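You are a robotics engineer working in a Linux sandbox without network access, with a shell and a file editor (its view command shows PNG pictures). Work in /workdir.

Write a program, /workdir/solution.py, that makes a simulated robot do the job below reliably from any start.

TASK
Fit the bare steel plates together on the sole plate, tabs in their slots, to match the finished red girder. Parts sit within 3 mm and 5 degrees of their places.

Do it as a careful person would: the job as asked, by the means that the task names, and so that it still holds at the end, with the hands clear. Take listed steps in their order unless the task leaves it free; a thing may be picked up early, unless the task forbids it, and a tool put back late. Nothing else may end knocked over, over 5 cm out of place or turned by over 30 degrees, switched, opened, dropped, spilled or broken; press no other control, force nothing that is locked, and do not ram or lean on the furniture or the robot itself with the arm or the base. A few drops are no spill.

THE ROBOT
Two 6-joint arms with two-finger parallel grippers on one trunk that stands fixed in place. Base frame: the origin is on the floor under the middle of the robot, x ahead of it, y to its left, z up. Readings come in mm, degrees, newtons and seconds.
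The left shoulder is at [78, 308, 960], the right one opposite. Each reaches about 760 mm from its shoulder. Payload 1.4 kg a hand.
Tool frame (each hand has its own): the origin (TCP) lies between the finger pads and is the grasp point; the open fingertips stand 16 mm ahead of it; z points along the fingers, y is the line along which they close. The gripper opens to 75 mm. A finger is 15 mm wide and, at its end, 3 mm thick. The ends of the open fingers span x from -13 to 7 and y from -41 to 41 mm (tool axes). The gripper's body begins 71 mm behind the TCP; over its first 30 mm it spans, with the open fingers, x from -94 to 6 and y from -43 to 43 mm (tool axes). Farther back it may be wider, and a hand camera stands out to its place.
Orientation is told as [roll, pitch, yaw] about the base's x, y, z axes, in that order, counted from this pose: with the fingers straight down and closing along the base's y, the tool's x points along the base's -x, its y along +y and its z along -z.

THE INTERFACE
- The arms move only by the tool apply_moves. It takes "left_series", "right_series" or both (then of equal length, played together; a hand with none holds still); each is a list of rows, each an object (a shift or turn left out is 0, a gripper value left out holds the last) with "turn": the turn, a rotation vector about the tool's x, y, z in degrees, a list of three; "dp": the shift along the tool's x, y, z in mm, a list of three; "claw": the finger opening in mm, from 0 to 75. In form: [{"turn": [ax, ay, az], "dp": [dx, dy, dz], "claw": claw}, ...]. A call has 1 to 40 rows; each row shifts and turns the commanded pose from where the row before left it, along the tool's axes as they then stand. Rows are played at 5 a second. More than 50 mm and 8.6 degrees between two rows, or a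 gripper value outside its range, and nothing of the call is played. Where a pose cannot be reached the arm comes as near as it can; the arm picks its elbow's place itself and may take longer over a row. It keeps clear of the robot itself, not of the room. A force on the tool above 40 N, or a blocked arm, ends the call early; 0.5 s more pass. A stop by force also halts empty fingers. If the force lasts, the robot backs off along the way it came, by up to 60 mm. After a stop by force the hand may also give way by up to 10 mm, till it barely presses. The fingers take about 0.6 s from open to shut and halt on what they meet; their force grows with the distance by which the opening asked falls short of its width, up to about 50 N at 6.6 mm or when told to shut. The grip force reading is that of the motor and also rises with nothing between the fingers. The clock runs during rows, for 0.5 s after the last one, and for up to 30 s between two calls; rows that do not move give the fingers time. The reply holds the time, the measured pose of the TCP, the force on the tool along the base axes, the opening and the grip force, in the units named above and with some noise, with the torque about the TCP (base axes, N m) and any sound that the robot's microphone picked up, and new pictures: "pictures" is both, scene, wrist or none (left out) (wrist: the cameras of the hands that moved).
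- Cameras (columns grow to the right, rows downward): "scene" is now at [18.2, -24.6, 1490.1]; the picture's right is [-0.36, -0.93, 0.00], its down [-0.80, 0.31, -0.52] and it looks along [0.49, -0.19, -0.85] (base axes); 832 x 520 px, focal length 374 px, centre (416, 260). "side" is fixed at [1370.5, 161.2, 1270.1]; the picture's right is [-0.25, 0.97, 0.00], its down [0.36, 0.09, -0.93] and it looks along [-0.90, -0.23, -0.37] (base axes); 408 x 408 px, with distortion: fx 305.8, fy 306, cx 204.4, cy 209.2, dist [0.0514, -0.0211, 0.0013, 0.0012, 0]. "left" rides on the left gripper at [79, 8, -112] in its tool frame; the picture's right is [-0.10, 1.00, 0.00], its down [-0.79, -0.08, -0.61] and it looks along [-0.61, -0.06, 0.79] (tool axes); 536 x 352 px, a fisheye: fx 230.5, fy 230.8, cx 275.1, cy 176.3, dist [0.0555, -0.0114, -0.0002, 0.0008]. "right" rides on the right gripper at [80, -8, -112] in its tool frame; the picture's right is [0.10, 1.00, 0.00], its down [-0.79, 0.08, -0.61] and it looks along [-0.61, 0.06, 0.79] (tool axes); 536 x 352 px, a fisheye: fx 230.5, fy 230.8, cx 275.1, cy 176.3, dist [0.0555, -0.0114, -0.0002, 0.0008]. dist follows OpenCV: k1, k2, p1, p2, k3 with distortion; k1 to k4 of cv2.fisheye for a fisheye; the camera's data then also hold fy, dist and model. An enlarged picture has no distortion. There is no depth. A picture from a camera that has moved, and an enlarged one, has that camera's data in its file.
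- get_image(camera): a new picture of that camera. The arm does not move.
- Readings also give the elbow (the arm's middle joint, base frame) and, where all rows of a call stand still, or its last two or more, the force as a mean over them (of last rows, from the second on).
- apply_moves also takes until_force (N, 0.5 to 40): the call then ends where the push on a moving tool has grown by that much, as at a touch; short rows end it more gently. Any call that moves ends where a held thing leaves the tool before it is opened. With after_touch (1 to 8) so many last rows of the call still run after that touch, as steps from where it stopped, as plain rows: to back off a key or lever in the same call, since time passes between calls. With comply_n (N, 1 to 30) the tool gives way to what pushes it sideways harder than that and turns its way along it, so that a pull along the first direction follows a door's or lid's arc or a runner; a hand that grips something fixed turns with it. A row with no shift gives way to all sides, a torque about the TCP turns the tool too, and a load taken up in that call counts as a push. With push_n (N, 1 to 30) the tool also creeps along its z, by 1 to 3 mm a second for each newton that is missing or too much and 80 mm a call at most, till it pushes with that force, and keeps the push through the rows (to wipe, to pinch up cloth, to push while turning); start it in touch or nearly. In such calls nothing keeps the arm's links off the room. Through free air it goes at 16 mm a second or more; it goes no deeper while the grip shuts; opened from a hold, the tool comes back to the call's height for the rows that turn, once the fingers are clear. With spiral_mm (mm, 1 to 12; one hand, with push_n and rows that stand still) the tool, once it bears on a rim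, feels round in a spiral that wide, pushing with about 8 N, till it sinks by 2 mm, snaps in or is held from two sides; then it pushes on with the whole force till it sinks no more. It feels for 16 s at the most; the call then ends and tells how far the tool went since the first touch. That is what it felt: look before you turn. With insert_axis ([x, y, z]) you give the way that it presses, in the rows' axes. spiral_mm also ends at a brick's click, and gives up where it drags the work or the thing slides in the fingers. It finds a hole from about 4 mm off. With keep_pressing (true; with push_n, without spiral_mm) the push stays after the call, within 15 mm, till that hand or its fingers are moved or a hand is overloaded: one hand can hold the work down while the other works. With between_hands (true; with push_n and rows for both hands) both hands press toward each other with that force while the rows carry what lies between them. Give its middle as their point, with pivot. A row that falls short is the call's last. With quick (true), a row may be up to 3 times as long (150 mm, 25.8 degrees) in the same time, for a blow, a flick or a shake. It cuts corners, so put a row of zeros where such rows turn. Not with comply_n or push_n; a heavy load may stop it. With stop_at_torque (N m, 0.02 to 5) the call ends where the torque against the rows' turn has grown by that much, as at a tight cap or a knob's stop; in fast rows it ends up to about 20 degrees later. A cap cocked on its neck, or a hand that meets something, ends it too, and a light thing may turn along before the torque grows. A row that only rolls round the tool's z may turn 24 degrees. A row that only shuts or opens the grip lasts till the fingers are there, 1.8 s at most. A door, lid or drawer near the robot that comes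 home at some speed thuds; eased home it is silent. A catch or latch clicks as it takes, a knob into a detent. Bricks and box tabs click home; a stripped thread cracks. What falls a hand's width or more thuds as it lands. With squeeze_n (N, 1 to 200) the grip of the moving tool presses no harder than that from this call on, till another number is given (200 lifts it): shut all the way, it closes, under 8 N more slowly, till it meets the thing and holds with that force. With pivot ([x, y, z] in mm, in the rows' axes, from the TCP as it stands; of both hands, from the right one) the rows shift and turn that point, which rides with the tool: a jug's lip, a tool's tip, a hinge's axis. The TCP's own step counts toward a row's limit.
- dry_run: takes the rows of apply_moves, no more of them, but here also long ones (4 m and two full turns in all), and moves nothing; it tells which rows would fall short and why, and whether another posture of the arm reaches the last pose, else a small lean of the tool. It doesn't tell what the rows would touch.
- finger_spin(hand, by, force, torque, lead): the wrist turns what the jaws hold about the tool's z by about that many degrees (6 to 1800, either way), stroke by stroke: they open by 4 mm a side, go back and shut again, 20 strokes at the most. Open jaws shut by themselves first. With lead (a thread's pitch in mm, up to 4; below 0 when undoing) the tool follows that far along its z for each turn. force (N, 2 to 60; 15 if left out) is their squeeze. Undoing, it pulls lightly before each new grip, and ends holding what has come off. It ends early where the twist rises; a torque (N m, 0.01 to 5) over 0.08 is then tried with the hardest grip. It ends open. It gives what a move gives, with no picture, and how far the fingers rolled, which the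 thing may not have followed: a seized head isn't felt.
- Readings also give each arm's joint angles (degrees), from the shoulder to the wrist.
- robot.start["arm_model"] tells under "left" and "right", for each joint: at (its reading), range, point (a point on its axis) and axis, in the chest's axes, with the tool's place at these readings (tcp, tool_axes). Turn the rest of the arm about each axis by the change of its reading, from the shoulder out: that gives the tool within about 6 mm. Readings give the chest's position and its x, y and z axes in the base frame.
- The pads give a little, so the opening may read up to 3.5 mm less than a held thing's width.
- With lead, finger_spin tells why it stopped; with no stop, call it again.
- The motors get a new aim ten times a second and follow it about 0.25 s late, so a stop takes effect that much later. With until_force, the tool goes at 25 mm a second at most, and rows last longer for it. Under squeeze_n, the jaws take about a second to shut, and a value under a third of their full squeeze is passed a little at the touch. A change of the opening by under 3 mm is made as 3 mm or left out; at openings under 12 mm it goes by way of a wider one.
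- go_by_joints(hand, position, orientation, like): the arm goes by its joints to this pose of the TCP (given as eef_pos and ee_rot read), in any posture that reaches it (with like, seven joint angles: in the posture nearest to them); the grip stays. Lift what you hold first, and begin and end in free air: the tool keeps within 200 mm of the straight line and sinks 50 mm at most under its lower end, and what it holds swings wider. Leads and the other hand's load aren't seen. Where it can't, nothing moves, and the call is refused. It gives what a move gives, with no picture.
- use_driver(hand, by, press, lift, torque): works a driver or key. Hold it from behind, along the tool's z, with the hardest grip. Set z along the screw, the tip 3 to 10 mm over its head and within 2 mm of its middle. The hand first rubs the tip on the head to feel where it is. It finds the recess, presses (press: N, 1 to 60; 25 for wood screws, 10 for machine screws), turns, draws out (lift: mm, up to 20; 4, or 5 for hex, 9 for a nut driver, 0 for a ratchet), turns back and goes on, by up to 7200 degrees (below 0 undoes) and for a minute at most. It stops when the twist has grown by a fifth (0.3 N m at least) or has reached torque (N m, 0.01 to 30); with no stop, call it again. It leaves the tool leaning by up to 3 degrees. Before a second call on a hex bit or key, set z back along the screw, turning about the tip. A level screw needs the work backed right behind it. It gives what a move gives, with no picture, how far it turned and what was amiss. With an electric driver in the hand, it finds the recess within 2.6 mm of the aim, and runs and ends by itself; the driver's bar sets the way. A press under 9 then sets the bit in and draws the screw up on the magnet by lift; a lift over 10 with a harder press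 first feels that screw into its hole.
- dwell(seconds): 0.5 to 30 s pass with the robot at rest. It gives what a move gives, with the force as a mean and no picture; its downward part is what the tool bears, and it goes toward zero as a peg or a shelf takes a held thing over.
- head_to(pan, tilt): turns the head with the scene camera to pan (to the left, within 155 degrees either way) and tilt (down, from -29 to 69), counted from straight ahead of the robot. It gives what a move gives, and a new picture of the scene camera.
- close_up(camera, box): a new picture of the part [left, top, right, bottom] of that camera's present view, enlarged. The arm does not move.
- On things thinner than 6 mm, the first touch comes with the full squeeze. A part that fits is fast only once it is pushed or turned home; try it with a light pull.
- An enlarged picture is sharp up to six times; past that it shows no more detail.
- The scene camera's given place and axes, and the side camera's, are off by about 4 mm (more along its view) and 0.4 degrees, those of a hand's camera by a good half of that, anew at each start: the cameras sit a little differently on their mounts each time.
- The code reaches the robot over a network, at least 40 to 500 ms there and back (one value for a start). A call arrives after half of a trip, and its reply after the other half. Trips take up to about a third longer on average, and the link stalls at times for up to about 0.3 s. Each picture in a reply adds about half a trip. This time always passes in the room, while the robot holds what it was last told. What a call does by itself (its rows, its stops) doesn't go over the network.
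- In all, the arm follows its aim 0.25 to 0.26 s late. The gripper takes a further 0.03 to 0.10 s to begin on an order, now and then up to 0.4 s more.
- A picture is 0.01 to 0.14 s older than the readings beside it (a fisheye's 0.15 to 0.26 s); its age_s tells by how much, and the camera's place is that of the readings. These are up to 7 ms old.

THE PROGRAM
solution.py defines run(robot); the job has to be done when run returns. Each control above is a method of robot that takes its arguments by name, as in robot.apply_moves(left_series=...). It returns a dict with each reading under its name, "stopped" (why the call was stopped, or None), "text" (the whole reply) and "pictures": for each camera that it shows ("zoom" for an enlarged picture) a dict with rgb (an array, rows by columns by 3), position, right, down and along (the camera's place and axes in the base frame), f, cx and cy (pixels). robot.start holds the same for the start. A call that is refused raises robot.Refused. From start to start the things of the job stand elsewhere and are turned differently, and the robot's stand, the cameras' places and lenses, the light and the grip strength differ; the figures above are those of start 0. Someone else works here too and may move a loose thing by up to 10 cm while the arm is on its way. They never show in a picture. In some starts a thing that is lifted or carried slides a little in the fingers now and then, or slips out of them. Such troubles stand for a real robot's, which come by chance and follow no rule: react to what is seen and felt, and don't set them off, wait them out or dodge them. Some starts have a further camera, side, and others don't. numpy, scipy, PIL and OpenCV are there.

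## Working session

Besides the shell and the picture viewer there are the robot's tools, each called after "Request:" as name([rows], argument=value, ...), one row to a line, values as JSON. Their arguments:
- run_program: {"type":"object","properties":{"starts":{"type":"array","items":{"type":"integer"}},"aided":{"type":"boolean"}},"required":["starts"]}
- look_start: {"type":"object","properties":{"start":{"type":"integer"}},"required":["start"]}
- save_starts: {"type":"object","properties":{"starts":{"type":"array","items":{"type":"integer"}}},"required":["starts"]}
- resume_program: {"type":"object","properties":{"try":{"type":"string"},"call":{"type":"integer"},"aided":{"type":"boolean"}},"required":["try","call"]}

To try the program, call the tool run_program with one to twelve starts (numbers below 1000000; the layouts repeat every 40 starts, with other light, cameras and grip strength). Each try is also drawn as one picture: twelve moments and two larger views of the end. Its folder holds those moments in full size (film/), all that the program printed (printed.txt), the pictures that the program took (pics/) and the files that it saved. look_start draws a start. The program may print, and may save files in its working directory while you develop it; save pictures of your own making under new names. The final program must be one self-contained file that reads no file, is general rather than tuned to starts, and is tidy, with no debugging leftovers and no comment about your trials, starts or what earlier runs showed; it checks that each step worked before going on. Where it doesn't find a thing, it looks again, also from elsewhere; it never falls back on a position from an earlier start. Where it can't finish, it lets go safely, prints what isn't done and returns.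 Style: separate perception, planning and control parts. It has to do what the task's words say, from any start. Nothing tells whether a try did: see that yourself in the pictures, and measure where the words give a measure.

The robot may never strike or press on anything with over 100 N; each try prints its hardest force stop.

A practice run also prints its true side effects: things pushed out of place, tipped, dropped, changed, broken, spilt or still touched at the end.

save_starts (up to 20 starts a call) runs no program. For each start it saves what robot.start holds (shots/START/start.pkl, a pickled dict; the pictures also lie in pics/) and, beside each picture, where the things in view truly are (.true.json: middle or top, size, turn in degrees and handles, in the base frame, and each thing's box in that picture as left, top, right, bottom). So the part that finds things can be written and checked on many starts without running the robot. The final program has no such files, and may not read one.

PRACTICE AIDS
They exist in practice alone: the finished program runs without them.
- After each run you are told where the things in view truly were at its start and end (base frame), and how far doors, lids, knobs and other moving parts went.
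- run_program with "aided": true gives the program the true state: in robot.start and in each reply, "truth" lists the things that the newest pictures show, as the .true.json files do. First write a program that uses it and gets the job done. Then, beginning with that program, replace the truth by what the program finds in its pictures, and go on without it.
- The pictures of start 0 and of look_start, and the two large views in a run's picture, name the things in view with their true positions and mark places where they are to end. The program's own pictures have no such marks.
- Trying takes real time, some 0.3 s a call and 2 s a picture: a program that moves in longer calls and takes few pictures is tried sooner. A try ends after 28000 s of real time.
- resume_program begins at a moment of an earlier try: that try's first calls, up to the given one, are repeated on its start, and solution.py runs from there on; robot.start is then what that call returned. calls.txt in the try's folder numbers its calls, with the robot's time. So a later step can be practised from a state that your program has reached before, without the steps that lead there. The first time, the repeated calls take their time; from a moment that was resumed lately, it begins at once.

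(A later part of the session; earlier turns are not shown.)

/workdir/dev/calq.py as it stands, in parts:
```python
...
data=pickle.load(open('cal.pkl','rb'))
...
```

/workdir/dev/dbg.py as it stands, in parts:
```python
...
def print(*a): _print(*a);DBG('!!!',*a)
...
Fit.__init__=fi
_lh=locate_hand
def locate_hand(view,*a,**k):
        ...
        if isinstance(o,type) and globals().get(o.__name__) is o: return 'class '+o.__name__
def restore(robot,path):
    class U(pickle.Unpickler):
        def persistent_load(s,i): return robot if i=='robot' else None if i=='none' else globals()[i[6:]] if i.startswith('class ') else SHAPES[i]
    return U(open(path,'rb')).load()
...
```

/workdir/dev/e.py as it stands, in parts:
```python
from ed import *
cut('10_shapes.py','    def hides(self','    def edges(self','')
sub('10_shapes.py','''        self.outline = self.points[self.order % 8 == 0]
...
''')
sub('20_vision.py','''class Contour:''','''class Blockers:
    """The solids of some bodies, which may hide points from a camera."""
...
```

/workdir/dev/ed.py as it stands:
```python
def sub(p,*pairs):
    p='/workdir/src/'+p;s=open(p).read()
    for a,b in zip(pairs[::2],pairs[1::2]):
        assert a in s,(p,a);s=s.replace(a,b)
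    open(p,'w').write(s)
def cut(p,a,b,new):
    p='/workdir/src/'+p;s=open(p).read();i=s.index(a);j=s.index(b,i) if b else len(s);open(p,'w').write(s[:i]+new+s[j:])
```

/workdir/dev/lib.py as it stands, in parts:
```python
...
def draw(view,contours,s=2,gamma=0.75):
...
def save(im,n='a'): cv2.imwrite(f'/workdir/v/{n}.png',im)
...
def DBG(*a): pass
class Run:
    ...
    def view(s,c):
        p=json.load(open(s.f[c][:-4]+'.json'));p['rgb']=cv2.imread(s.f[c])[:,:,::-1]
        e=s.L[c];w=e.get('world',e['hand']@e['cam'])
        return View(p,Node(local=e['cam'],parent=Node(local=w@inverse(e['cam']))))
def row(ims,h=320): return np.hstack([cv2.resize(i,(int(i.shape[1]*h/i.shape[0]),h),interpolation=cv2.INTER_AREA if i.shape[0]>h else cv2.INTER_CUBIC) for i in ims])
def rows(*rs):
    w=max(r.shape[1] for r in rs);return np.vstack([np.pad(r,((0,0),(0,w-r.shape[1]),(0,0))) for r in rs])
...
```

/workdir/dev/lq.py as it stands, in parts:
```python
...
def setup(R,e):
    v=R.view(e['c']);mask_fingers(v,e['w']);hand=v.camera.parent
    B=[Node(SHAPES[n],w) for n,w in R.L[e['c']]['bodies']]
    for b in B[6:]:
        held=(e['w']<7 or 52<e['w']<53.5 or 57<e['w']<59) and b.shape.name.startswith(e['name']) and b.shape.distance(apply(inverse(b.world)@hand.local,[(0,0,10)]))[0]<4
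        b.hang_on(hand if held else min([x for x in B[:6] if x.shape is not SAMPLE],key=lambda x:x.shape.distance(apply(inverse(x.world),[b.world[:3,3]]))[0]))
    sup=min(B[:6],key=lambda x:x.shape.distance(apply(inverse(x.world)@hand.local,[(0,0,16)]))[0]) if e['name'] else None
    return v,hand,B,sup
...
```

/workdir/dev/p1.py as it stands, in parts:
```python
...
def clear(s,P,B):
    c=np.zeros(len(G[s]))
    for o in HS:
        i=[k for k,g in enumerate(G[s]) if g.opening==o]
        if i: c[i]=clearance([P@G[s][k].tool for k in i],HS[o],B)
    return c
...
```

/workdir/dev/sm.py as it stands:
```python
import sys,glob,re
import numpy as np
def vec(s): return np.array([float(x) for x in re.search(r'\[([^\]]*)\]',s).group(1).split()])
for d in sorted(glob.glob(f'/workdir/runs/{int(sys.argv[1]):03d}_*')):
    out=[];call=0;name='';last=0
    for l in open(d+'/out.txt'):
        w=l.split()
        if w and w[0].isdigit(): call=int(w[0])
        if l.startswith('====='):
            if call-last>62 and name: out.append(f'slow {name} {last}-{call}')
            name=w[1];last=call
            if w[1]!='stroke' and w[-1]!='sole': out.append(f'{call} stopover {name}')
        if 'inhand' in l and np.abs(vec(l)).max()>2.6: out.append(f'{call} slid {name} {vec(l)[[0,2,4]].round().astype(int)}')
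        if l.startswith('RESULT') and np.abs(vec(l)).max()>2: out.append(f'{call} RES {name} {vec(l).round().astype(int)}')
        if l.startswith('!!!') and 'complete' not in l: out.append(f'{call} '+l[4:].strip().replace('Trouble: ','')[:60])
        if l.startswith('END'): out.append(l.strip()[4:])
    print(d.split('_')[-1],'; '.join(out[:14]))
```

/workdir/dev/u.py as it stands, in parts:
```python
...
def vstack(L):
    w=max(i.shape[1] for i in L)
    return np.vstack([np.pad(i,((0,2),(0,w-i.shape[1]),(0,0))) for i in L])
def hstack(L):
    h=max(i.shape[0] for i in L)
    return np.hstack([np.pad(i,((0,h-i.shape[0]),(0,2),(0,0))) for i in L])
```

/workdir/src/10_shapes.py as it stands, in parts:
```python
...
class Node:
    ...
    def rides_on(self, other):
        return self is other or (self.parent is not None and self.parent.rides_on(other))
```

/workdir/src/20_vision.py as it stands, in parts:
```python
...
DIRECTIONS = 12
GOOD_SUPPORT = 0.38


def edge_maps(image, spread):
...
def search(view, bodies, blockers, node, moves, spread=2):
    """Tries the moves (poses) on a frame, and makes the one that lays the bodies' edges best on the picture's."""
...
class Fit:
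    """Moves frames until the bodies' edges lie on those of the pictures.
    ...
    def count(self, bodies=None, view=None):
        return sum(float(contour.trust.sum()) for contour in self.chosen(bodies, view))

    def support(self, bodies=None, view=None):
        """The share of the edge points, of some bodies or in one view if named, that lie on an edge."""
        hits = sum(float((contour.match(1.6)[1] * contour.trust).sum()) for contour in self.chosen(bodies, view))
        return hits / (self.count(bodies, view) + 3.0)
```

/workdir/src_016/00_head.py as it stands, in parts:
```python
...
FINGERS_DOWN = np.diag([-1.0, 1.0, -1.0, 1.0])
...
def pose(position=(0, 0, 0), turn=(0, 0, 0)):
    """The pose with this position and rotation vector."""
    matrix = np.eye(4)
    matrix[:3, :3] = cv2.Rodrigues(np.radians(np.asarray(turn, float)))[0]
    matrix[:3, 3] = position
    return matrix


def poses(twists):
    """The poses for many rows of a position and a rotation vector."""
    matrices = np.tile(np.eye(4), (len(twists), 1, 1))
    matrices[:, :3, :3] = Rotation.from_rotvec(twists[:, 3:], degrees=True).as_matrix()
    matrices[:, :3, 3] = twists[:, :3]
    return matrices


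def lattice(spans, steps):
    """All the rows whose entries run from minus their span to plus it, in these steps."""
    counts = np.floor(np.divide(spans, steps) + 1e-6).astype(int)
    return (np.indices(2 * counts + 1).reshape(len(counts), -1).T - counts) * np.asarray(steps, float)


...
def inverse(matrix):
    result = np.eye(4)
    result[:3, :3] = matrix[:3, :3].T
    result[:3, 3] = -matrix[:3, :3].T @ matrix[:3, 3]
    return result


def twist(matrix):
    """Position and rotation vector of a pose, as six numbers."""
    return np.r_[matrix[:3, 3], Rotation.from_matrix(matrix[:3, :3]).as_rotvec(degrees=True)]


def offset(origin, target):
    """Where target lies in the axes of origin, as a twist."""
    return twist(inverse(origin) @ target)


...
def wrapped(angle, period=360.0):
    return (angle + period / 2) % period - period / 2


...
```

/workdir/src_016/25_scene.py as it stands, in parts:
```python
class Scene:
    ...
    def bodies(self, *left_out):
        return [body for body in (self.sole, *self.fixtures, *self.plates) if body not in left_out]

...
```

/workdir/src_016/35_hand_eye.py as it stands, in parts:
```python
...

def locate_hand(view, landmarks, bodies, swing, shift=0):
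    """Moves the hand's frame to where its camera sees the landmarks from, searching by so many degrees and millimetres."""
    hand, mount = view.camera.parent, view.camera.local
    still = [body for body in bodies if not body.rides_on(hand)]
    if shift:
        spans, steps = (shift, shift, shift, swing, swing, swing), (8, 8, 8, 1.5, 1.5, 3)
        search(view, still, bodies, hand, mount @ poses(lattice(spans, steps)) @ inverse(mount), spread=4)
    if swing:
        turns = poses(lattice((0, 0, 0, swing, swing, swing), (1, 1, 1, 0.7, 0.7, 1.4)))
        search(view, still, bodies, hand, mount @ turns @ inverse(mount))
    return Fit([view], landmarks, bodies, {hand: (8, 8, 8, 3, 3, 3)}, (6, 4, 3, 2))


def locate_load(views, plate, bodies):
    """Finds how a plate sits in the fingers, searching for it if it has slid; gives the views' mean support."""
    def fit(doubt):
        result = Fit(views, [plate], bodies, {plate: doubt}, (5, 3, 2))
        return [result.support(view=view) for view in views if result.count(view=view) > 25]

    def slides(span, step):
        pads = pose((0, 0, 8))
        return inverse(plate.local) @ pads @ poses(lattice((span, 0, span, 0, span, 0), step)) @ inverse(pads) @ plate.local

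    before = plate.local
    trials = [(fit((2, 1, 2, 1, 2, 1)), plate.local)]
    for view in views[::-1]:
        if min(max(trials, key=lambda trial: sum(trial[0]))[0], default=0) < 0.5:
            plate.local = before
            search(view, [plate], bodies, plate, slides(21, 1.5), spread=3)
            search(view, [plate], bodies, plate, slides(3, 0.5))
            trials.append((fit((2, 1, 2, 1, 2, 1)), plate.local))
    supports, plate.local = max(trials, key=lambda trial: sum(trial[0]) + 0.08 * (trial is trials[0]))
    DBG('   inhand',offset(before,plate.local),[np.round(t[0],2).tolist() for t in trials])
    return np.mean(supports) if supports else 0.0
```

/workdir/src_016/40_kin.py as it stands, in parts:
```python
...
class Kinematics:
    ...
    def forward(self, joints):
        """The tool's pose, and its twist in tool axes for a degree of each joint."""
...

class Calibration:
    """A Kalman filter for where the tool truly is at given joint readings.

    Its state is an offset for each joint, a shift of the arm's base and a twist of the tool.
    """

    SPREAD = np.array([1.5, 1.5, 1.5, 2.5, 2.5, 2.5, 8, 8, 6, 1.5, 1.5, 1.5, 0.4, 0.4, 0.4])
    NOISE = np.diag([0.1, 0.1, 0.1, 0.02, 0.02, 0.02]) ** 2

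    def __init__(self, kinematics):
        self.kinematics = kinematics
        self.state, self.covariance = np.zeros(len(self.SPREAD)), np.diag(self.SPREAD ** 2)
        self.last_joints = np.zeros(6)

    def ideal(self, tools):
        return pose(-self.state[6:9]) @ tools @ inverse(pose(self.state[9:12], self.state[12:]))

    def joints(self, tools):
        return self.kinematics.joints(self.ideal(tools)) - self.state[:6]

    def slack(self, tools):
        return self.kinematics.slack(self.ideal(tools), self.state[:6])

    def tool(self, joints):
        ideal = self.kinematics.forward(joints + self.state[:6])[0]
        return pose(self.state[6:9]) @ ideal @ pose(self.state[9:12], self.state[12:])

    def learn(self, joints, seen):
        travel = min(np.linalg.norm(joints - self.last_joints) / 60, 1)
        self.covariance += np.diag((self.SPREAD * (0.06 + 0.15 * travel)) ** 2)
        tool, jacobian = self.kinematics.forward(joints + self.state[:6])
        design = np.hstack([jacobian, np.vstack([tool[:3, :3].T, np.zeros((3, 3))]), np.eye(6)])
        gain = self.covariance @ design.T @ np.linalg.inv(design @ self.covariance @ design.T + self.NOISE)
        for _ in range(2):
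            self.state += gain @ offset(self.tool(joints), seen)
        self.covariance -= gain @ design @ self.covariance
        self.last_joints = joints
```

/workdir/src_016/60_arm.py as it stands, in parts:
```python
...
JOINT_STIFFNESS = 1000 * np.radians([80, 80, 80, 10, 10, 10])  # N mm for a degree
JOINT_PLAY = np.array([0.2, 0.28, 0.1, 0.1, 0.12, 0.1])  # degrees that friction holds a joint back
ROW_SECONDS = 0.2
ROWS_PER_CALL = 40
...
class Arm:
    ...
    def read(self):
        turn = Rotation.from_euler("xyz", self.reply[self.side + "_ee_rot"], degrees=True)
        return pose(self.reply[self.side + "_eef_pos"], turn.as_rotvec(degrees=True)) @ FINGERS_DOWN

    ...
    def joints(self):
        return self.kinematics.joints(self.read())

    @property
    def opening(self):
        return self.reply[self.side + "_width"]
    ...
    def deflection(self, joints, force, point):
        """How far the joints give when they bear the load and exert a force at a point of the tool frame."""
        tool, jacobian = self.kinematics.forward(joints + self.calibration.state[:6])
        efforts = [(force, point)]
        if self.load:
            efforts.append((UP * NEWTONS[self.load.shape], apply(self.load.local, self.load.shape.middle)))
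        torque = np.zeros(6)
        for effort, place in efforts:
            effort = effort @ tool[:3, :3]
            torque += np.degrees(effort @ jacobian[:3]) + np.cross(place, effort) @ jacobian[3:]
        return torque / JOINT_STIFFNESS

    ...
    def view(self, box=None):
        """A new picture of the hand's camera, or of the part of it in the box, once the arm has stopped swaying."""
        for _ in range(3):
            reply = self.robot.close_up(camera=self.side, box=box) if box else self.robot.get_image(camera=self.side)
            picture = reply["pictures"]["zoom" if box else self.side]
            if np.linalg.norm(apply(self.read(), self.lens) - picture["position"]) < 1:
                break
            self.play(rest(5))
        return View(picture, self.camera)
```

```bash
cd /workdir/dev; cat > x2.py <<'E'
from ed import *
cut('40_kin.py','class Calibration:',None,'''class Calibration:
    """A Kalman filter for where the tool truly is at given joint readings.

    Its state is a lasting offset for each joint, a shift of the arm's base, a twist
    of the tool, and a passing offset for each joint that fades as the arm moves on.
    """

    SPREAD = np.r_[(1.5, 1.5, 1.5, 2.5, 2.5, 2.5), (8, 8, 6), (1.5, 1.5, 1.5, 0.4, 0.4, 0.4),
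                   (0.2, 0.15, 0.15, 0.3, 0.3, 0.3)]
    NOISE = np.diag([0.2, 0.2, 0.2, 0.05, 0.05, 0.05]) ** 2

    def __init__(self, kinematics):
        self.kinematics = kinematics
        self.state, self.covariance = np.zeros(len(self.SPREAD)), np.diag(self.SPREAD ** 2)
        self.last_joints = np.zeros(6)

    @property
    def offsets(self):
        return self.state[:6] + self.state[15:]

    def ideal(self, tools):
        return pose(-self.state[6:9]) @ tools @ inverse(pose(self.state[9:12], self.state[12:15]))

    def joints(self, tools):
        return self.kinematics.joints(self.ideal(tools)) - self.offsets

    def slack(self, tools):
        return self.kinematics.slack(self.ideal(tools), self.offsets)

    def tool(self, joints):
        ideal = self.kinematics.forward(joints + self.offsets)[0]
        return pose(self.state[6:9]) @ ideal @ pose(self.state[9:12], self.state[12:15])

    def design(self, joints):
        tool, jacobian = self.kinematics.forward(joints + self.offsets)
        return np.hstack([jacobian, np.vstack([tool[:3, :3].T, np.zeros((3, 3))]), np.eye(6), jacobian])

    def predict(self, joints):
        """Moves on to these readings, and gives the tool's likely pose and the standard deviations of its twist."""
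        kept = np.r_[np.ones(15), np.full(6, np.exp(-0.05 - np.linalg.norm(joints - self.last_joints) / 40))]
        self.state, self.last_joints = self.state * kept, joints
        self.covariance = self.covariance * np.outer(kept, kept) + np.diag(self.SPREAD ** 2 * (1 - kept ** 2))
        design = self.design(joints)
        return self.tool(joints), np.sqrt(np.diag(design @ self.covariance @ design.T))

    def learn(self, seen):
        design = self.design(self.last_joints)
        gain = self.covariance @ design.T @ np.linalg.inv(design @ self.covariance @ design.T + self.NOISE)
        for _ in range(2):
            self.state += gain @ offset(self.tool(self.last_joints), seen)
        self.covariance -= gain @ design @ self.covariance

''')
sub('60_arm.py','self.calibration.state[:6]','self.calibration.offsets',
'JOINT_PLAY = np.array([0.2, 0.28, 0.1, 0.1, 0.12, 0.1])  # degrees that friction holds a joint back\n',
'JOINT_PLAY = np.array([0.3, 0.28, 0.1, 0.1, 0.12, 0.1])  # degrees that a joint trails its command\nBACKLASH = np.array([0.1, 0.0, 0.0, 0.0, 0.0, 0.0])  # degrees of that which its reading does not show\n',
'return self.kinematics.joints(self.read())\n\n    @property\n    def opening','return self.kinematics.joints(self.read()) - BACKLASH * self.heading\n\n    @property\n    def opening',
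'picture["position"]) < 1:','picture["position"]) < 2:')
E
python3 x2.py; cat > x3.py <<'E'
from calq import *
E=[]
for st,P in data.items():
  for h,P_ in P.items():
    C=Calibration(P_[0]['K']);ql=0
    for i,e in enumerate(P_):
        if st in(52,76) and e['c']>108 or e['sup'][1]<150: continue
        q=e['q']-BACKLASH*e['heading'];T,d=C.predict(q)
        if i<2 and st==41: print(i,d,offset(T,e['T']))
        C.learn(e['T'])
        if i>1: E.append(np.r_[np.linalg.norm(q-ql),offset(T,e['T']),d,offset(C.tool(q),e['T'])])
        ql=q
E=np.array(E)
for lo,hi in((0,1),(1,5),(5,20),(20,999)):
    f=(E[:,0]>=lo)&(E[:,0]<hi);print(lo,hi,f.sum(),'rms',np.sqrt((E[f,1:7]**2).mean(0)),'doubt',E[f,7:13].mean(0),'post',np.abs(E[f,13:]).max(0))
E
python3 x3.py
```

```text
0 [16.27 14.23 11.41  2.58  3.32  2.94] [ 2.9  15.34  7.32 -0.15  5.15  1.17]
1 [2.85 3.81 2.03 0.44 0.43 0.42] [-1.35 -3.19 -1.19  0.41  0.55  0.04]
0 [16.25 14.2  11.4   2.58  3.32  2.94] [ 0.59 -5.72  2.85 -0.96 -0.67 -1.93]
1 [3.01 4.07 2.23 0.45 0.45 0.43] [-0.14 -1.48  1.49  0.14  0.24 -0.19]
0 1 157 rms [0.33 0.42 0.44 0.18 0.12 0.08] doubt [0.69 0.64 0.41 0.12 0.12 0.13] post [0.39 0.5  0.15 0.14 0.14 0.02]
1 5 318 rms [0.65 0.66 0.67 0.27 0.34 0.13] doubt [0.92 0.87 0.59 0.16 0.16 0.18] post [0.79 1.69 0.52 0.47 0.24 0.07]
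5 20 407 rms [0.69 0.69 0.96 0.3  0.27 0.13] doubt [1.23 1.13 0.71 0.21 0.22 0.23] post [0.69 2.41 1.11 0.68 0.23 0.11]
20 999 252 rms [1.89 2.12 1.91 0.45 0.53 0.27] doubt [2.03 2.02 1.26 0.37 0.38 0.39] post [0.36 0.39 0.21 0.11 0.11 0.02]
```

```bash
cd /workdir/dev; cat > x2.py <<'E'
from ed import *
cut('35_hand_eye.py','def locate_hand(','def locate_load(','''def locate_hand(view, bodies, doubt, support=None):
    """Moves the hand's frame, and a loose support a little, to where the hand's camera sees the bodies.

    doubt holds the standard deviations of the hand's twist. Gives whether the picture
    bears the result out; if not, the frames are left as they were.
    """
    hand, mount = view.camera.parent, view.camera.local
    still = [body for body in bodies if not body.rides_on(hand)]
    near = [body for body in still if body.rides_on(support)]
    doubts = {hand: doubt} | ({support: (1.5, 1.5, 0.2, 1e-3, 1e-3, 0.4)} if support else {})
    expected = {node: node.local for node in doubts}
    swing = 1 + max(doubt[3:])
    turns = (0, 0, 0, swing, swing, swing), (1, 1, 1, 0.7, 0.7, 1.4), 2
    shifts = (12, 12, 12, 0, 0, 0), 1.5, 2
    both = (8, 8, 8, swing, swing, swing), (8, 8, 8, 1.5, 1.5, 3), 4
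    best_rating, best = GOOD_SUPPORT, expected
    for searches in ([], [turns], [shifts], [both, turns]):
        for spans, steps, spread in searches:
            search(view, still, bodies, hand, mount @ poses(lattice(spans, steps)) @ inverse(mount), spread)
        fit = Fit([view], still, bodies, doubts, (6, 4, 3, 2), expected)
        DBG(view.n,'  look',wrapped(desc(hand.local)-desc(expected[hand])),offset(expected[support],support.local)[[0,1,2,5]] if support else '','%.2f %.2f'%(fit.support(),fit.support(near)),int(fit.count()),int(fit.count(near)))
        if fit.support() > best_rating and (fit.support(near) > GOOD_SUPPORT or fit.count(near) < 60):
            best_rating, best = fit.support(), {node: node.local for node in doubts}
        restore(expected)
        if best_rating > SURE_SUPPORT:
            break
    restore(best)
    return best is not expected


''')
sub('20_vision.py','GOOD_SUPPORT = 0.38\n','GOOD_SUPPORT = 0.38\nSURE_SUPPORT = 0.56\n')
sub('10_shapes.py','''self.parent.rides_on(other))
''','''self.parent.rides_on(other))


def restore(places):
    for node, place in places.items():
        node.local = place
''')
E
python3 x2.py; sed -i 's/def restore(robot,path)/def restore_job(robot,path)/' dbg.py; python3 - <<'E'
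s=open('/workdir/dev/dbg.py').read();i=s.index('_lh=locate_hand');j=s.index('SHAPES=');open('/workdir/dev/dbg.py','w').write(s[:i]+s[j:])
E
cat >> lib.py <<'E'
def desc(T): return np.r_[T[:3,3],Rotation.from_matrix((T@FINGERS_DOWN)[:3,:3]).as_euler('xyz',degrees=True)]
E
cat > x3.py <<'E'
from lq import *
import lib
N=[0];LAST=[]
def D(*a): N[0]+=1;LAST.append(a[4])
lib.DBG=D
rng=np.random.default_rng(0)
for st,P in data.items():
    R=Run(16,st);out=[];t=time.time()
    for h in P:
        for e in P[h][2::7]:
            if st==76 and e['c']>108: continue
            v,hand,B,sup=setup(R,e)
            if sup is None: continue
            locate_hand(v,B,np.array([3,3,3,.6,.6,.6]),sup);rel=inverse(sup.world)@hand.local;LAST.clear()
            n=rng.normal(size=6)*(3.5,3.5,3.5,.8,.8,.6);hand.local=hand.local@pose(n[:3],n[3:]);N[0]=0
            ok=locate_hand(v,B,np.array([4.5,4.5,3,.85,.85,.85]),sup)
            d=offset(rel,inverse(sup.world)@hand.local);out.append((ok,N[0],np.linalg.norm(d[:3])))
            if not ok or out[-1][2]>.7: print('  ',e['c'],e['name'],ok,d,LAST)
    if out: out=np.array(out);print(st,len(out),'tries',out[:,1].mean().round(2),'err',np.percentile(out[:,2],(50,100)),'%.2fs'%((time.time()-t)/len(out)))
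E
python3 x3.py
```

```text
Traceback (most recent call last):
  File "/workdir/dev/x3.py", line 14, in <module>
    locate_hand(v,B,np.array([3,3,3,.6,.6,.6]),sup);rel=inverse(sup.world)@hand.local;LAST.clear()
    ~~~~~~~~~~~^^^^^^^^^^^^^^^^^^^^^^^^^^^^^^^^^^^^
  File "/workdir/src/35_hand_eye.py", line 54, in locate_hand
    DBG(view.n,'  look',wrapped(desc(hand.local)-desc(expected[hand])),offset(expected[support],support.local)[[0,1,2,5]] if support else '','%.2f %.2f'%(fit.support(),fit.support(near)),int(fit.count()),int(fit.count(near)))
        ^^^^^^
AttributeError: 'View' object has no attribute 'n'
```

```bash
cd /workdir/dev; echo "View.n=0" >> lib.py; python3 x3.py
```

```text
   183 flange True [-0.39 -0.35  0.61 -0.31  0.19 -0.04] ['0.47 0.57', '0.56 0.54']
   308 gusset True [ 0.07  6.6   0.29  0.07 -0.05  0.1 ] ['0.57 0.46']
41 18 tries 1.39 err [0.06 6.61] 0.44s
   102 web True [-0.81  0.11 -1.44  0.    0.2  -0.04] ['0.66 0.69']
   391 cleat True [-0.08  5.91  0.32  0.02 -0.04  0.05] ['0.57 0.47']
   414 gusset True [-0.27 -7.47 -0.11  0.    0.08  0.02] ['0.61 0.41']
42 20 tries 1.35 err [0.06 7.48] 0.47s
   79 web True [-0.64 -6.79 -5.9  -1.31  0.02  0.41] ['0.56 0.67']
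   212 flange True [ 0.44  2.07 -1.98 -0.06  0.04  0.15] ['0.63 0.36']
   400 gusset True [ 0.09  1.76  0.51  0.06 -0.13  0.02] ['0.59 0.52']
43 21 tries 1.33 err [0.11 9.02] 0.38s
   69 web True [ 0.85 -0.44 -1.27 -0.12 -0.04 -0.06] ['0.65 0.67']
   136 stiffener True [ 0.15  5.67 -1.11  0.59  0.15  0.16] ['0.58 0.53']
   238 end True [ 4.78  0.55 -1.83  0.23  0.02  0.02] ['0.58 0.50']
   24 stroke True [-0.48 -0.23 -1.52  0.21  0.84  0.01] ['0.63 0.72']
   74 web True [-4.55 -0.15  2.78 -0.03 -0.01  0.03] ['0.61 0.41']
   181 flange True [ 0.38 -1.46 -1.   -0.35  0.11 -0.07] ['0.51 0.46', '0.72 0.50']
   375 gusset True [-5.97  0.16 -0.1   0.02 -0.08 -0.01] ['0.65 0.50']
44 20 tries 1.2 err [0.14 5.97] 0.35s
   238 flange True [-0.04 -0.44 -0.56 -0.06  0.04 -0.04] ['0.70 0.76']
   278 end True [ 0.28  5.62 -0.38  0.05  0.01  0.07] ['0.50 0.32', '0.62 0.55']
   439 gusset True [-0.31  0.14  0.95  0.38  0.23 -0.1 ] ['0.42 0.32', '0.70 0.76']
45 23 tries 1.17 err [0.07 5.64] 0.36s
   48 stroke True [ 3.99  0.02 -1.04 -0.   -0.01 -0.01] ['0.71 0.53']
   76 stroke True [-1.21  0.24  2.21 -0.17 -0.68 -0.09] ['0.62 0.75']
   293 flange True [ 1.91 -0.36  0.21 -0.18 -0.26  0.26] ['0.73 0.65']
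   412 cleat True [ 0.03  1.01 -0.47  0.06  0.09  0.03] ['0.69 0.59']
   433 gusset True [-3.2   1.29 -3.24  0.52  0.15 -0.71] ['0.63 0.49']
   497 gusset True [-0.21 -6.54 -0.5  -0.1   0.13  0.04] ['0.60 0.50']
46 23 tries 1.26 err [0.06 6.56] 0.41s
   37 web True [-0.26 -0.2   0.67  0.01  0.01 -0.  ] ['0.33 0.32', '0.71 0.74']
   338 gusset True [-0.24  5.21  0.9  -0.1  -0.1  -0.04] ['0.34 0.30', '0.58 0.41']
   360 gusset True [-0.33  0.72  2.01 -0.3  -0.2  -0.07] ['0.64 0.54']
47 24 tries 1.29 err [0.07 5.29] 0.44s
   241 flange True [-0.17 -3.16  1.24 -0.71 -0.1  -0.39] ['0.58 0.42']
   472 gusset True [-0.79  0.    0.   -0.03  0.05  0.08] ['0.69 0.69']
   487 gusset True [-2.66  1.67 -1.51  0.57  0.09 -0.03] ['0.56 0.75']
49 25 tries 1.32 err [0.05 3.49] 0.41s
   73 web True [-0.99 -0.5   1.71  0.06  0.07 -0.03] ['0.56 0.62', '0.62 0.64']
   193 stiffener True [-0.23  3.35  1.29  0.82  0.14  0.02] ['0.72 0.72']
   211 stiffener True [-3.88  2.51 -0.    0.94  2.59 -0.14] ['0.71 0.68']
   243 stiffener True [ 0.36  0.87 -0.83  0.39 -0.05  0.09] ['0.69 0.64']
52 27 tries 1.44 err [0.07 4.63] 0.50s
76 5 tries 1.2 err [0.11 0.57] 0.37s
```

```bash
cd /workdir/dev; cat > x2.py <<'E'
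from ed import *
cut('35_hand_eye.py','    swing = 1 + max(doubt[3:])','def locate_load(','''    swing = 1 + max(doubt[3:])
    turns = still, (0, 0, 0, swing, swing, swing), (1, 1, 1, 0.7, 0.7, 1.4), 2
    shifts = near, (12, 12, 12, 0, 0, 0), (1.2, 1.2, 2, 1, 1, 1), 1
    both = still, (8, 8, 8, swing, swing, swing), (8, 8, 8, 1.5, 1.5, 3), 4
    stages = [[], [turns], [shifts], [both, turns], [shifts]]
    fewest = 1 if max(doubt[:3]) < 3.5 else 3
    best_rating, best = GOOD_SUPPORT, expected
    for stage, searches in enumerate(stages):
        if stage >= fewest and best_rating > SURE_SUPPORT:
            break
        restore(expected | {hand: best[hand]})
        for guides, spans, steps, spread in searches:
            search(view, guides, bodies, hand, mount @ poses(lattice(spans, steps)) @ inverse(mount), spread)
        fit = Fit([view], still, bodies, doubts, (4, 3, 2) if searches == [shifts] else (6, 4, 3, 2), expected)
        DBG(view.n,'  look',wrapped(desc(hand.local)-desc(expected[hand])),offset(expected[support],support.local)[[0,1,2,5]] if support else '','%.2f %.2f'%(fit.support(),fit.support(near)),int(fit.count()),int(fit.count(near)))
        ratings = [fit.support(), fit.support(near if fit.count(near) > 60 else None)]
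        if min(ratings) > GOOD_SUPPORT and np.mean(ratings) > best_rating:
            best_rating, best = np.mean(ratings), {node: node.local for node in doubts}
    restore(best)
    return best is not expected


''')
sub('35_hand_eye.py','near = [body for body in still if body.rides_on(support)]','near = [body for body in still if support is None or body.rides_on(support)]')
E
python3 x2.py; cat > x3.py <<'E'
from lq import *
import lib
N=[0];LAST=[]
def D(*a): N[0]+=1;LAST.append(a[4].replace('0.',''))
lib.DBG=D
rng=np.random.default_rng(0)
for st,P in data.items():
    if st==52: continue
    R=Run(16,st);out=[];t=time.time()
    for h in P:
        for e in P[h][2::7]:
            if st==76 and e['c']>108: continue
            v,hand,B,sup=setup(R,e)
            if sup is None: continue
            LAST.clear();locate_hand(v,B,np.array([3,3,3,.6,.6,.6]),sup);rel=inverse(sup.world)@hand.local
            n=rng.normal(size=6)*(3.5,3.5,3.5,.8,.8,.6);hand.local=hand.local@pose(n[:3],n[3:]);N[0]=0
            ok=locate_hand(v,B,np.array([4.5,4.5,3,.85,.85,.85]),sup)
            d=offset(rel,inverse(sup.world)@hand.local);out.append((ok,N[0],np.linalg.norm(d[:3])))
            if not ok or out[-1][2]>1.2: print('  ',e['c'],e['name'],ok,n.round(),d.round(1),LAST)
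    if out: out=np.array(out);print(st,len(out),'tries',out[:,1].mean().round(2),'err',np.percentile(out[:,2],(50,100)),'%.2fs'%((time.time()-t)/len(out)))
E
python3 x3.py
```

```text
   183 flange True [-2. -0.  3.  1. -1.  1.] [-0.3 -0.2 -2.7  0.3  0.8 -0.1] ['54 56', '48 57', '51 52', '71 58', '53 52', '56 54', '61 58']
41 18 tries 3.0 err [0.05 2.77] 0.92s
   102 web True [-8.  1. -2.  0. -0.  0.] [-0.9  0.1 -1.5 -0.   0.2 -0. ] ['66 69', '66 69', '66 69', '66 69']
42 20 tries 3.1 err [0.06 1.73] 0.90s
   79 web True [-2. -4. -2. -1.  1.  1.] [ 0.2 -0.7 -2.3 -0.2  0.1 -0.1] ['68 70', '56 67', '68 70', '68 70']
   400 gusset True [ 5.  1. -1. -1. -0. -0.] [ 0.1  1.8  0.5  0.1 -0.1  0. ] ['58 50', '57 47', '58 49', '57 47', '58 49', '59 52', '56 45', '56 46', '56 45', '56 46']
43 21 tries 3.1 err [0.07 2.46] 0.86s
   69 web True [ 5. -0. -1.  0.  1.  1.] [ 0.8 -0.7 -1.2 -0.1 -0.  -0.1] ['65 67', '65 67', '65 67', '65 67']
44 20 tries 3.0 err [0.06 1.58] 0.76s
45 23 tries 3.0 err [0.06 1.01] 0.84s
46 23 tries 3.09 err [0.05 1.12] 0.88s
47 24 tries 3.0 err [0.07 0.76] 0.97s
   275 flange True [-10.  -2.  -1.  -0.  -1.  -0.] [-13.4   0.4   8.3   0.   -0.3  -0.3] ['34 40', '64 56', '28 16', '43 32', '39 39', '56 36', '39 39']
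49 25 tries 3.08 err [ 0.05 15.74] 0.81s
76 5 tries 3.0 err [0.08 1.  ] 0.89s
```

```bash
cd /workdir/dev; cat > x4.py <<'E'
from lq import *
import lib
lib.DBG=print
ims=[]
for st,c in ((42,102),(43,79),(41,183),(43,400)):
    R=Run(16,st);e=[e for h in data[st] for e in data[st][h] if e['c']==c][0]
    v,hand,B,sup=setup(R,e);print(st,c,sup.shape.name,[b.shape.name for b in B if b.rides_on(hand)],e['sup'])
    for _ in range(3): locate_hand(v,B,np.array([3,3,3,.6,.6,.6]),sup)
    ims.append(draw(v,Fit([v],B,B,{},(2,)).contours,2))
save(rows(row(ims[:2],480),row(ims[2:],480)))
E
python3 x4.py | cut -c1-150
```

```text
42 102 plate rack [] (0.66, 462)
0   look [ 0.06  0.15  0.42  0.05 -0.   -0.04] [ 0.41 -0.1   0.01 -0.1 ] 0.66 0.69 507 252
0   look [ 0.11  0.12  0.34  0.03  0.01 -0.03] [ 0.3  -0.1   0.01 -0.07] 0.66 0.69 508 253
0   look [ 0.16  0.07  0.23  0.03  0.   -0.03] [ 0.27 -0.06  0.01 -0.06] 0.66 0.69 506 251
43 79 plate rack [] (0.69, 525)
0   look [-0.35  0.17  0.26 -0.   -0.01 -0.01] [ 0.02 -0.23  0.01 -0.07] 0.68 0.70 568 271
0   look [-0.1  -0.05  0.16  0.02  0.   -0.  ] [ 0.05 -0.08  0.01 -0.04] 0.69 0.71 567 270
0   look [-0.01  0.02  0.13  0.01  0.01 -0.  ] [ 0.03 -0.04  0.01 -0.01] 0.69 0.71 567 270
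41 183 sole plate ['flange plate'] (0.65, 60)
0   look [-4.7  -3.35 -3.71  2.51  1.7   0.05] [0.23 1.35 0.   0.04] 0.54 0.56 525 68
0   look [-3.75 -2.53 -3.24  2.16  1.28 -0.07] [ 0.32  0.88 -0.    0.02] 0.48 0.57 521 67
0   look [ 0.91 -3.92 -3.09  1.53  2.28 -0.31] [-0.15 -2.58  0.08 -0.04] 0.51 0.52 507 62
0   look [-6.51 -3.93 -0.41  4.06  2.4  -0.02] [-0.48 -0.44  0.01 -0.03] 0.71 0.58 540 72
0   look [-0.45 -0.37 -0.29  0.15  0.15  0.08] [-0.21  0.24 -0.01 -0.02] 0.72 0.61 528 69
0   look [-0.04 -0.03 -0.02  0.01  0.01  0.01] [-0.02  0.02 -0.01  0.  ] 0.72 0.61 528 70
43 400 cleat rack [] (0.53, 782)
0   look [ 0.2   1.23 -1.56 -0.66  0.09  0.14] [ 0.32  0.69 -0.34  0.16] 0.58 0.50 1602 786
0   look [ 0.37  1.74 -1.97 -0.7  -0.04  0.06] [0.41 0.29 0.18 0.01] 0.57 0.47 1603 786
0   look [ 0.39  1.79 -2.01 -0.7  -0.05  0.05] [ 0.41  0.19  0.21 -0.  ] 0.58 0.49 1603 786
0   look [ 0.37  1.74 -1.97 -0.7  -0.04  0.06] [0.41 0.29 0.18 0.01] 0.57 0.47 1603 786
0   look [ 0.39  1.79 -2.01 -0.7  -0.05  0.05] [ 0.41  0.19  0.21 -0.  ] 0.58 0.49 1603 786
0   look [ 0.08  0.08 -0.1   0.01 -0.01  0.01] [ 0.11  0.1  -0.25  0.02] 0.58 0.50 1600 783
0   look [ 0.08  0.09 -0.11  0.01 -0.02  0.01] [ 0.12  0.1  -0.25  0.02] 0.58 0.50 1601 784
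0   look [ 0.2   0.6  -0.41 -0.08 -0.11 -0.1 ] [ 0.16 -1.21  0.03 -0.06] 0.59 0.52 1606 788
0   look [ 0.17  0.4  -0.31 -0.03 -0.08 -0.05] [ 0.14 -0.19  0.01 -0.07] 0.56 0.46 1603 786
0   look [ 0.18  0.43 -0.33 -0.03 -0.08 -0.05] [ 0.15 -0.2   0.03 -0.08] 0.56 0.46 1603 786
0   look [-0.02 -0.06  0.03  0.01 -0.    0.01] [-0.02 -0.06  0.02  0.  ] 0.59 0.52 1606 788
0   look [-0.02 -0.05  0.03  0.    0.    0.  ] [-0.02 -0.04  0.03 -0.  ] 0.59 0.52 1606 788
0   look [-0.04 -0.23  0.11  0.05  0.03  0.05] [-0.03  1.   -0.01 -0.01] 0.56 0.46 1602 786
0   look [-0.02 -0.05  0.03  0.01 -0.    0.  ] [-0.01 -0.03  0.03  0.  ] 0.59 0.52 1606 788
0   look [-0.04 -0.23  0.11  0.05  0.03  0.05] [-0.03  1.   -0.01 -0.01] 0.56 0.46 1602 786
```

View /workdir/v/a.png

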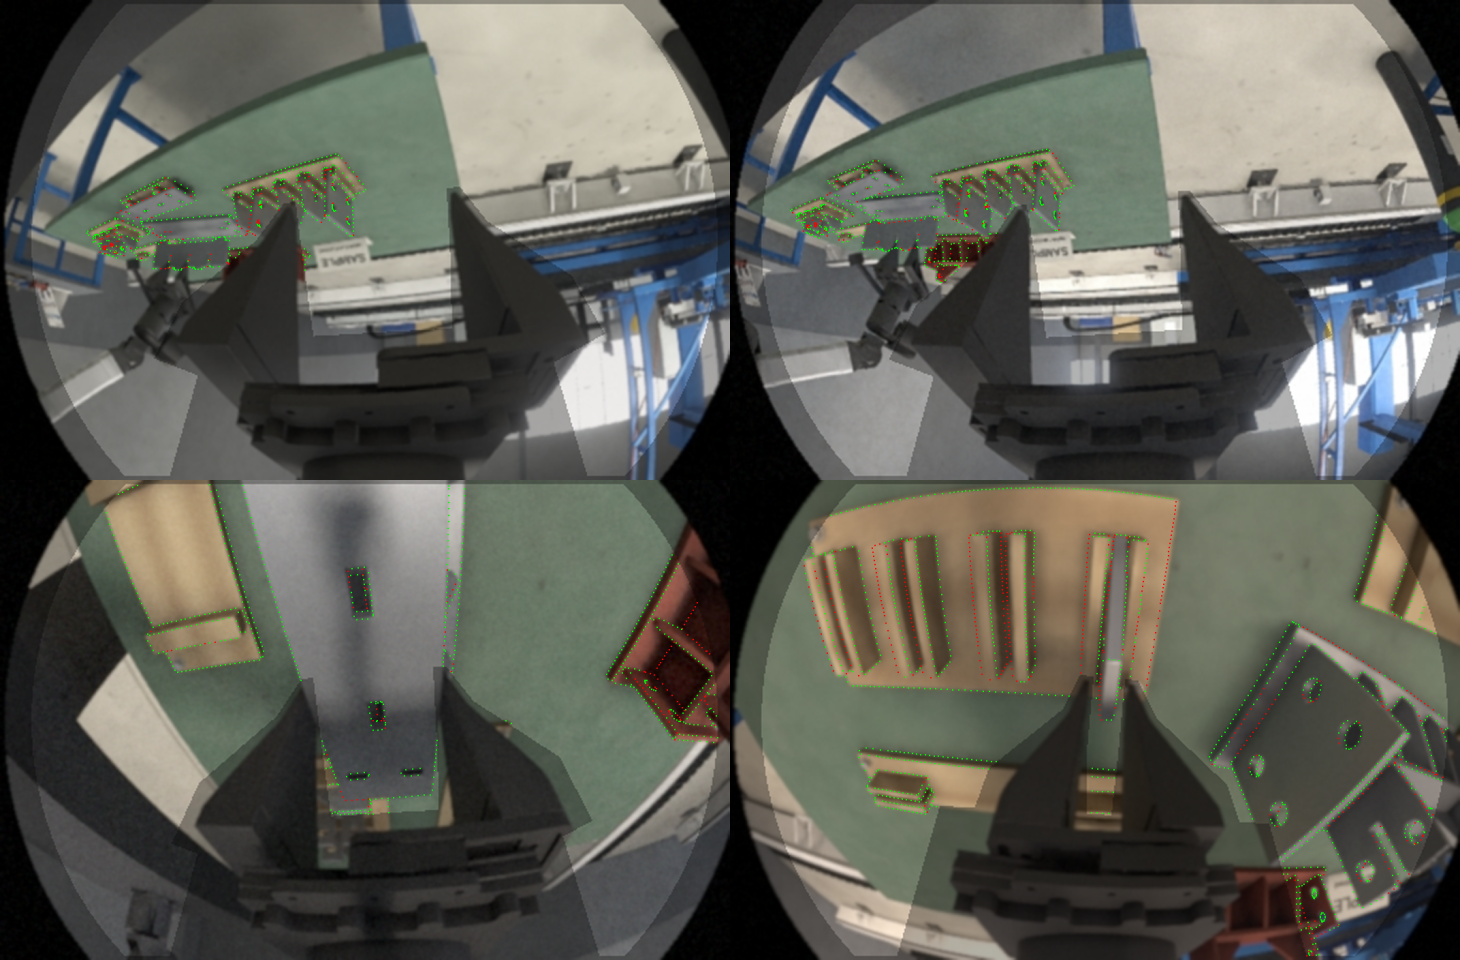

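```bash
cd /workdir/dev; cat > x2.py <<'E'
from ed import *
sub('35_hand_eye.py','(1.5, 1.5, 0.2, 1e-3, 1e-3, 0.4)','(0.5, 0.5, 0.05, 1e-3, 1e-3, 0.15)')
E
python3 x2.py; sed -i 's/if sup is None: continue/if sup is None or hand.local[2,3]>960: continue/; s/\[2::7\]/[3::5]/' x3.py; python3 x3.py
```

```text
   180 flange True [ 6.  5.  1. -1. -0.  0.] [-1.2 -0.1  4.1 -0.8  0.1 -0.3] ['56 54', '56 52', '56 56', '36 17', '72 61', '59 63']
41 25 tries 3.08 err [0.04 4.28] 1.07s
42 27 tries 3.07 err [0.05 0.22] 0.91s
   26 stroke False [-5.  7.  3. -0. -1. -1.] [-4.8  7.   3.3 -0.3 -0.7 -0.6] ['48 02', '40 03', '28 30', '48 03', '28 30', '29 02', '48 03', '31 47', '48 03', '31 47']
   400 gusset True [-4.  4.  4.  0. -1. -0.] [ 0.1  1.7  0.6  0.1 -0.1  0.1] ['57 49', '56 45', '57 47', '56 45', '57 47', '59 52', '59 51', '59 51', '59 51', '59 51']
43 28 tries 3.14 err [0.04 9.11] 1.12s
   352 gusset True [-2. -6.  0. -1. -0.  0.] [-0.3 -2.2  0.6 -0.3  0.1 -0.1] ['64 57', '63 57', '63 57', '63 57']
44 26 tries 3.0 err [0.04 2.27] 0.93s
45 30 tries 3.07 err [0.04 0.19] 1.01s
   275 flange True [-7. -2.  5. -0.  1. -0.] [ 0.1 -3.3 -0.6 -0.4  0.1 -0.2] ['83 77', '66 65', '79 57', '48 66']
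46 30 tries 3.13 err [0.05 3.33] 1.00s
47 31 tries 3.0 err [0.05 0.49] 1.03s
   215 flange True [-3.  4.  3. -2. -0.  1.] [-1.5  1.3  3.5 -0.4 -0.3  0. ] ['65 64', '34 59', '58 55', '56 56']
49 34 tries 3.0 err [0.06 3.99] 0.88s
76 6 tries 3.0 err [0.04 0.06] 0.90s
```

```bash
cd /workdir/dev; cat > x5.py <<'E'
from lq import *
import lib,inspect
src=open('../src/35_hand_eye.py').read();src=src[src.index('def locate_hand'):src.index('def locate_load')]
V={'near':src,'still':src.replace('shifts = near','shifts = still'),
 'orbit':src.replace('shifts = near','shifts = still').replace('[[], [turns], [shifts], [both, turns], [shifts]]','[[], [both], [shifts], [turns], [shifts]]').replace('(8, 8, 8, swing, swing, swing), (8, 8, 8, 1.5, 1.5, 3), 4','(8, 8, 8, swing, swing, swing-1), (4, 4, 4, 0.8, 0.8, 1.5), 2')}
LAST=[]
def D(*a): LAST.append(a[4].replace('0.',''))
F={}
for k,s in V.items():
    g=dict(vars(lib));g['DBG']=D;exec(s,g);F[k]=g['locate_hand']
rng=np.random.default_rng(0);out={k:[] for k in V}
for st,P in data.items():
    if st in(52,76): continue
    R=Run(16,st)
    for h in P:
        for e in [e for e in P[h] if e['name']=='flange' and 57<e['w']<59 and e['sup'][1]<200][:3]:
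            v,hand,B,sup=setup(R,e)
            for k in (*V,*V): F[k](v,B,np.array([4,4,4,2,2,2]),None)
            F['still'](v,B,np.array([4,4,4,1,1,1]),sup);rel=inverse(sup.world)@hand.local;h0,s0=hand.local,sup.local
            for _ in range(3):
              n=rng.normal(size=6)*(3.5,3.5,3.5,.8,.8,.6)
              for k in V:
                hand.local,sup.local=h0@pose(n[:3],n[3:]),s0;t=time.time()
                ok=F[k](v,B,np.array([4.5,4.5,3,.85,.85,.85]),sup)
                out[k].append((ok,np.linalg.norm(offset(rel,inverse(sup.world)@hand.local)[:3]),time.time()-t))
for k in V: o=np.array(out[k]);print(k,len(o),(o[:,0]==0).sum(),np.sort(o[o[:,0]>0,1])[-10:],o[:,2].mean())
E
python3 x5.py
```

```text
near 72 0 [0.21 0.24 0.24 0.24 0.25 0.27 0.36 0.45 4.24 7.82] 0.5075424876477983
still 72 0 [0.21 0.21 0.21 0.24 0.25 0.27 0.36 0.45 4.26 7.82] 0.6479125983185239
orbit 72 0 [0.21 0.21 0.21 0.24 0.25 0.27 0.37 0.45 4.27 7.82] 0.7250642743375566
```

```bash
cd /workdir/dev; python3 - <<'E'
s=open('x5.py').read();i=s.index('V={');j=s.index('LAST=[]')
s=s[:i]+"""V={'near':src,'still':src.replace('else 3','else 5')}
"""+s[j:]
s=s.replace("                ok=F","                LAST.clear();ok=F").replace("time.time()-t))\n","time.time()-t))\n                if out[k][-1][1]>1: print(st,e['c'],k,n,offset(rel,inverse(sup.world)@hand.local),LAST)\n")
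open('x5.py','w').write(s)
E
python3 x5.py
```

```text
46 280 near [ 4.21  2.23  1.95 -3.02  0.21 -0.02] [ 0.58 -3.01  2.92 -1.49 -0.06  0.1 ] ['58 30', '70 67', '64 72']
49 222 near [ 5.58 -3.83  1.27  0.36 -0.29  0.35] [ 8.44 -1.4  -5.06  0.63 -0.86  1.45] ['47 48', '47 49', '47 48', '47 49', '47 48']
49 222 still [ 5.58 -3.83  1.27  0.36 -0.29  0.35] [ 8.44 -1.4  -5.06  0.63 -0.86  1.45] ['47 48', '47 49', '47 48', '47 49', '47 48']
near 72 0 [0.22 0.24 0.24 0.24 0.25 0.27 0.36 0.4  4.24 9.94] 0.5620370573467679
still 72 0 [0.21 0.22 0.24 0.24 0.24 0.25 0.27 0.36 0.41 9.94] 1.0208454496330686
```

```bash
cd /workdir/dev; cat > x2.py <<'E'
from ed import *
cut('35_hand_eye.py','    stages = [[], [turns]','        DBG(view.n','''    stages = [[], [shifts], [turns], [shifts], [far_shifts], [shifts], [both, turns], [shifts]]
    fewest = 1 if max(doubt[:3]) < 3.5 else 6
    best_rating, best = GOOD_SUPPORT, expected
    for stage, searches in enumerate(stages):
        if stage >= fewest and best_rating > SURE_SUPPORT:
            break
        refining = searches == [shifts]
        restore(expected | ({hand: hand.local} if refining else {}))
        for guides, spans, steps, spread in searches:
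            search(view, guides, bodies, hand, mount @ poses(lattice(spans, steps)) @ inverse(mount), spread)
        fit = Fit([view], still, bodies, doubts, (4, 3, 2) if refining else (6, 4, 3, 2), expected)
''')
sub('35_hand_eye.py','    both = still,','    far_shifts = still, (12, 12, 12, 0, 0, 0), 2, 3\n    both = still,')
E
python3 x2.py; sed -i "s/^V={.*/V={'still':src}/; s/range(3):/range(6):/" x5.py; python3 x5.py
```

```text
still 144 0 [0.23 0.23 0.23 0.23 0.24 0.26 0.26 0.28 0.31 0.44] 1.024912652042177
```

```bash
cd /workdir/dev; python3 sm.py 16; grep -h RESULT ../runs/016_start*/out.txt | sed -E 's/ +/ /g; s/\[ /[/g' | python3 -c "
import sys,re,numpy as np
np.set_printoptions(precision=1,suppress=True)
D={}
for l in sys.stdin:
    n=l.split()[1];v=[float(x) for x in re.search(r'\[([^\]]*)\]',l).group(1).split()];D.setdefault(n,[]).append(v)
for n,v in D.items(): v=np.abs(v);print(n,len(v),np.median(v,0),v.max(0))
"; grep RESULT ../runs/016_start44/out.txt; ls ../runs/016_start44 | head -30
```

```text
start41 97 slid stiffener [ 4 -2 -4]; slow flange 141-213; real 1436 cpu 99 MB 274
start42 real 1356 cpu 100 MB 272
start43 26 the right hand's camera does not show the sole plate where i; 253 slid end [-3  1  0]; 408 slid gusset [ 1 -2  0]; real 1316 cpu 107 MB 286
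start44 real 1277 cpu 92 MB 274
start45 404 stopover gusset; 431 RES gusset [ 0 -2  1 -1  0  0]; real 1403 cpu 117 MB 274
start46 561 slid gusset [ 3 -2 -1]; real 1726 cpu 116 MB 273
start47 373 the fingers do not get around the gusset.; 396 slid gusset [-10  -2   2]; 465 the gusset does not go into its slots.; slow gusset 376-467; 467 stopover gusset; 477 slid gusset [5 1 0]; 519 slid gusset [12  0  0]; real 1771 cpu 114 MB 272
start49 slow flange 205-292; 306 slid end [-7  1 -2]; real 1565 cpu 103 MB 273
start52 slow stiffener 85-155; 172 the right hand's camera does not show the sole plate where i; 183 slid stiffener [  1 -12   8]; 184 stopped in row 17 (right hand): the arm was blocked; the com; 195 slid stiffener [-2  4  2]; 210 slid stiffener [-3  2  3]; 238 slid stiffener [-3  1 -3]; 254 slid stiffener [ 4 -1  4]; 264 the stiffener does not go into its slots.; 266 no hand can bring the stiffener to its place.; 266 no hand can bring the stiffener to its place.; 266 Stopping: a step failed too often.; 350 the stiffener does not go into its slots.; 358 slid stiffener [-7  0  0]
start76 195 RES flange [ 0  0  0 -2  0 -1]; 195 the flange plate did not stay in its place.; 207 the flange plate is not where it was.; 217 the right hand's camera does not show the sole plate where i; 227 the right hand's camera does not show the sole plate where i; 237 the right hand's camera does not show the sole plate where i; 237 Stopping: a step failed too often.; 240 Not fitted: flange plate, end plate, end plate, cleat, gusse; real 714 cpu 77 MB 280
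web 10 [0.1 0.1 0.1 0.1 0.1 0.1] [0.3 0.3 0.4 0.2 0.1 0.2]
stiffener 28 [0.2 0.2 0.1 0.1 0.1 0.2] [0.7 1.  0.5 1.  0.4 0.7]
flange 9 [0.1 0.1 0.1 0.1 0.  0.1] [0.2 0.5 0.5 2.3 0.4 0.7]
end 16 [0.1 0.3 0.1 0.1 0.1 0.1] [0.5 0.7 0.3 0.4 0.2 0.5]
cleat 16 [0.2 0.2 0.1 0.1 0.3 0.1] [0.9 0.5 0.2 0.4 0.6 0.6]
gusset 18 [0.3 0.3 0.1 0.6 0.2 0.3] [1.9 2.2 1.3 1.3 0.8 0.9]
RESULT web [-0.1  0.1  0.1 -0.  -0.   0.1] ['0.66', '0.59']
RESULT stiffener [-0.2  0.5 -0.2  0.   0.2  0.2] ['0.42', '0.57']
RESULT stiffener [-0.3 -1.   0.  -0.8  0.3 -0.2] ['0.68', '0.63']
RESULT stiffener [-0.1  0.3 -0.2 -0.1  0.2  0.2] ['0.47', '0.62']
RESULT flange plate [ 0.1 -0.1 -0.1 -0.   0.  -0.1] ['0.73', '0.75']
RESULT end plate [ 0.1  0.3 -0.   0.1  0.1  0.2] ['0.69', '0.52']
RESULT end plate [ 0.1  0.4 -0.2 -0.1  0.1 -0. ] ['0.43', '0.70']
RESULT cleat [-0.2 -0.1 -0.1 -0.1  0.3 -0.2] ['0.54', '0.61']
RESULT gusset [-0.3  0.3 -0.1  0.4  0.1  0.5] ['0.74', '0.65']
RESULT cleat [-0.6  0.   0.2  0.1  0.5  0.1] ['0.62', '0.58']
RESULT gusset [ 0.2  0.1 -0.1  0.6  0.3  0.2] ['0.70', '0.78']
calls.txt
ck_112.pkl
ck_141.pkl
ck_171.pkl
ck_198.pkl
ck_231.pkl
ck_260.pkl
ck_287.pkl
ck_322.pkl
ck_347.pkl
ck_376.pkl
ck_47.pkl
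ck_81.pkl
film
film.png
log.pkl
out.txt
pics
printed.txt
solution.py
```

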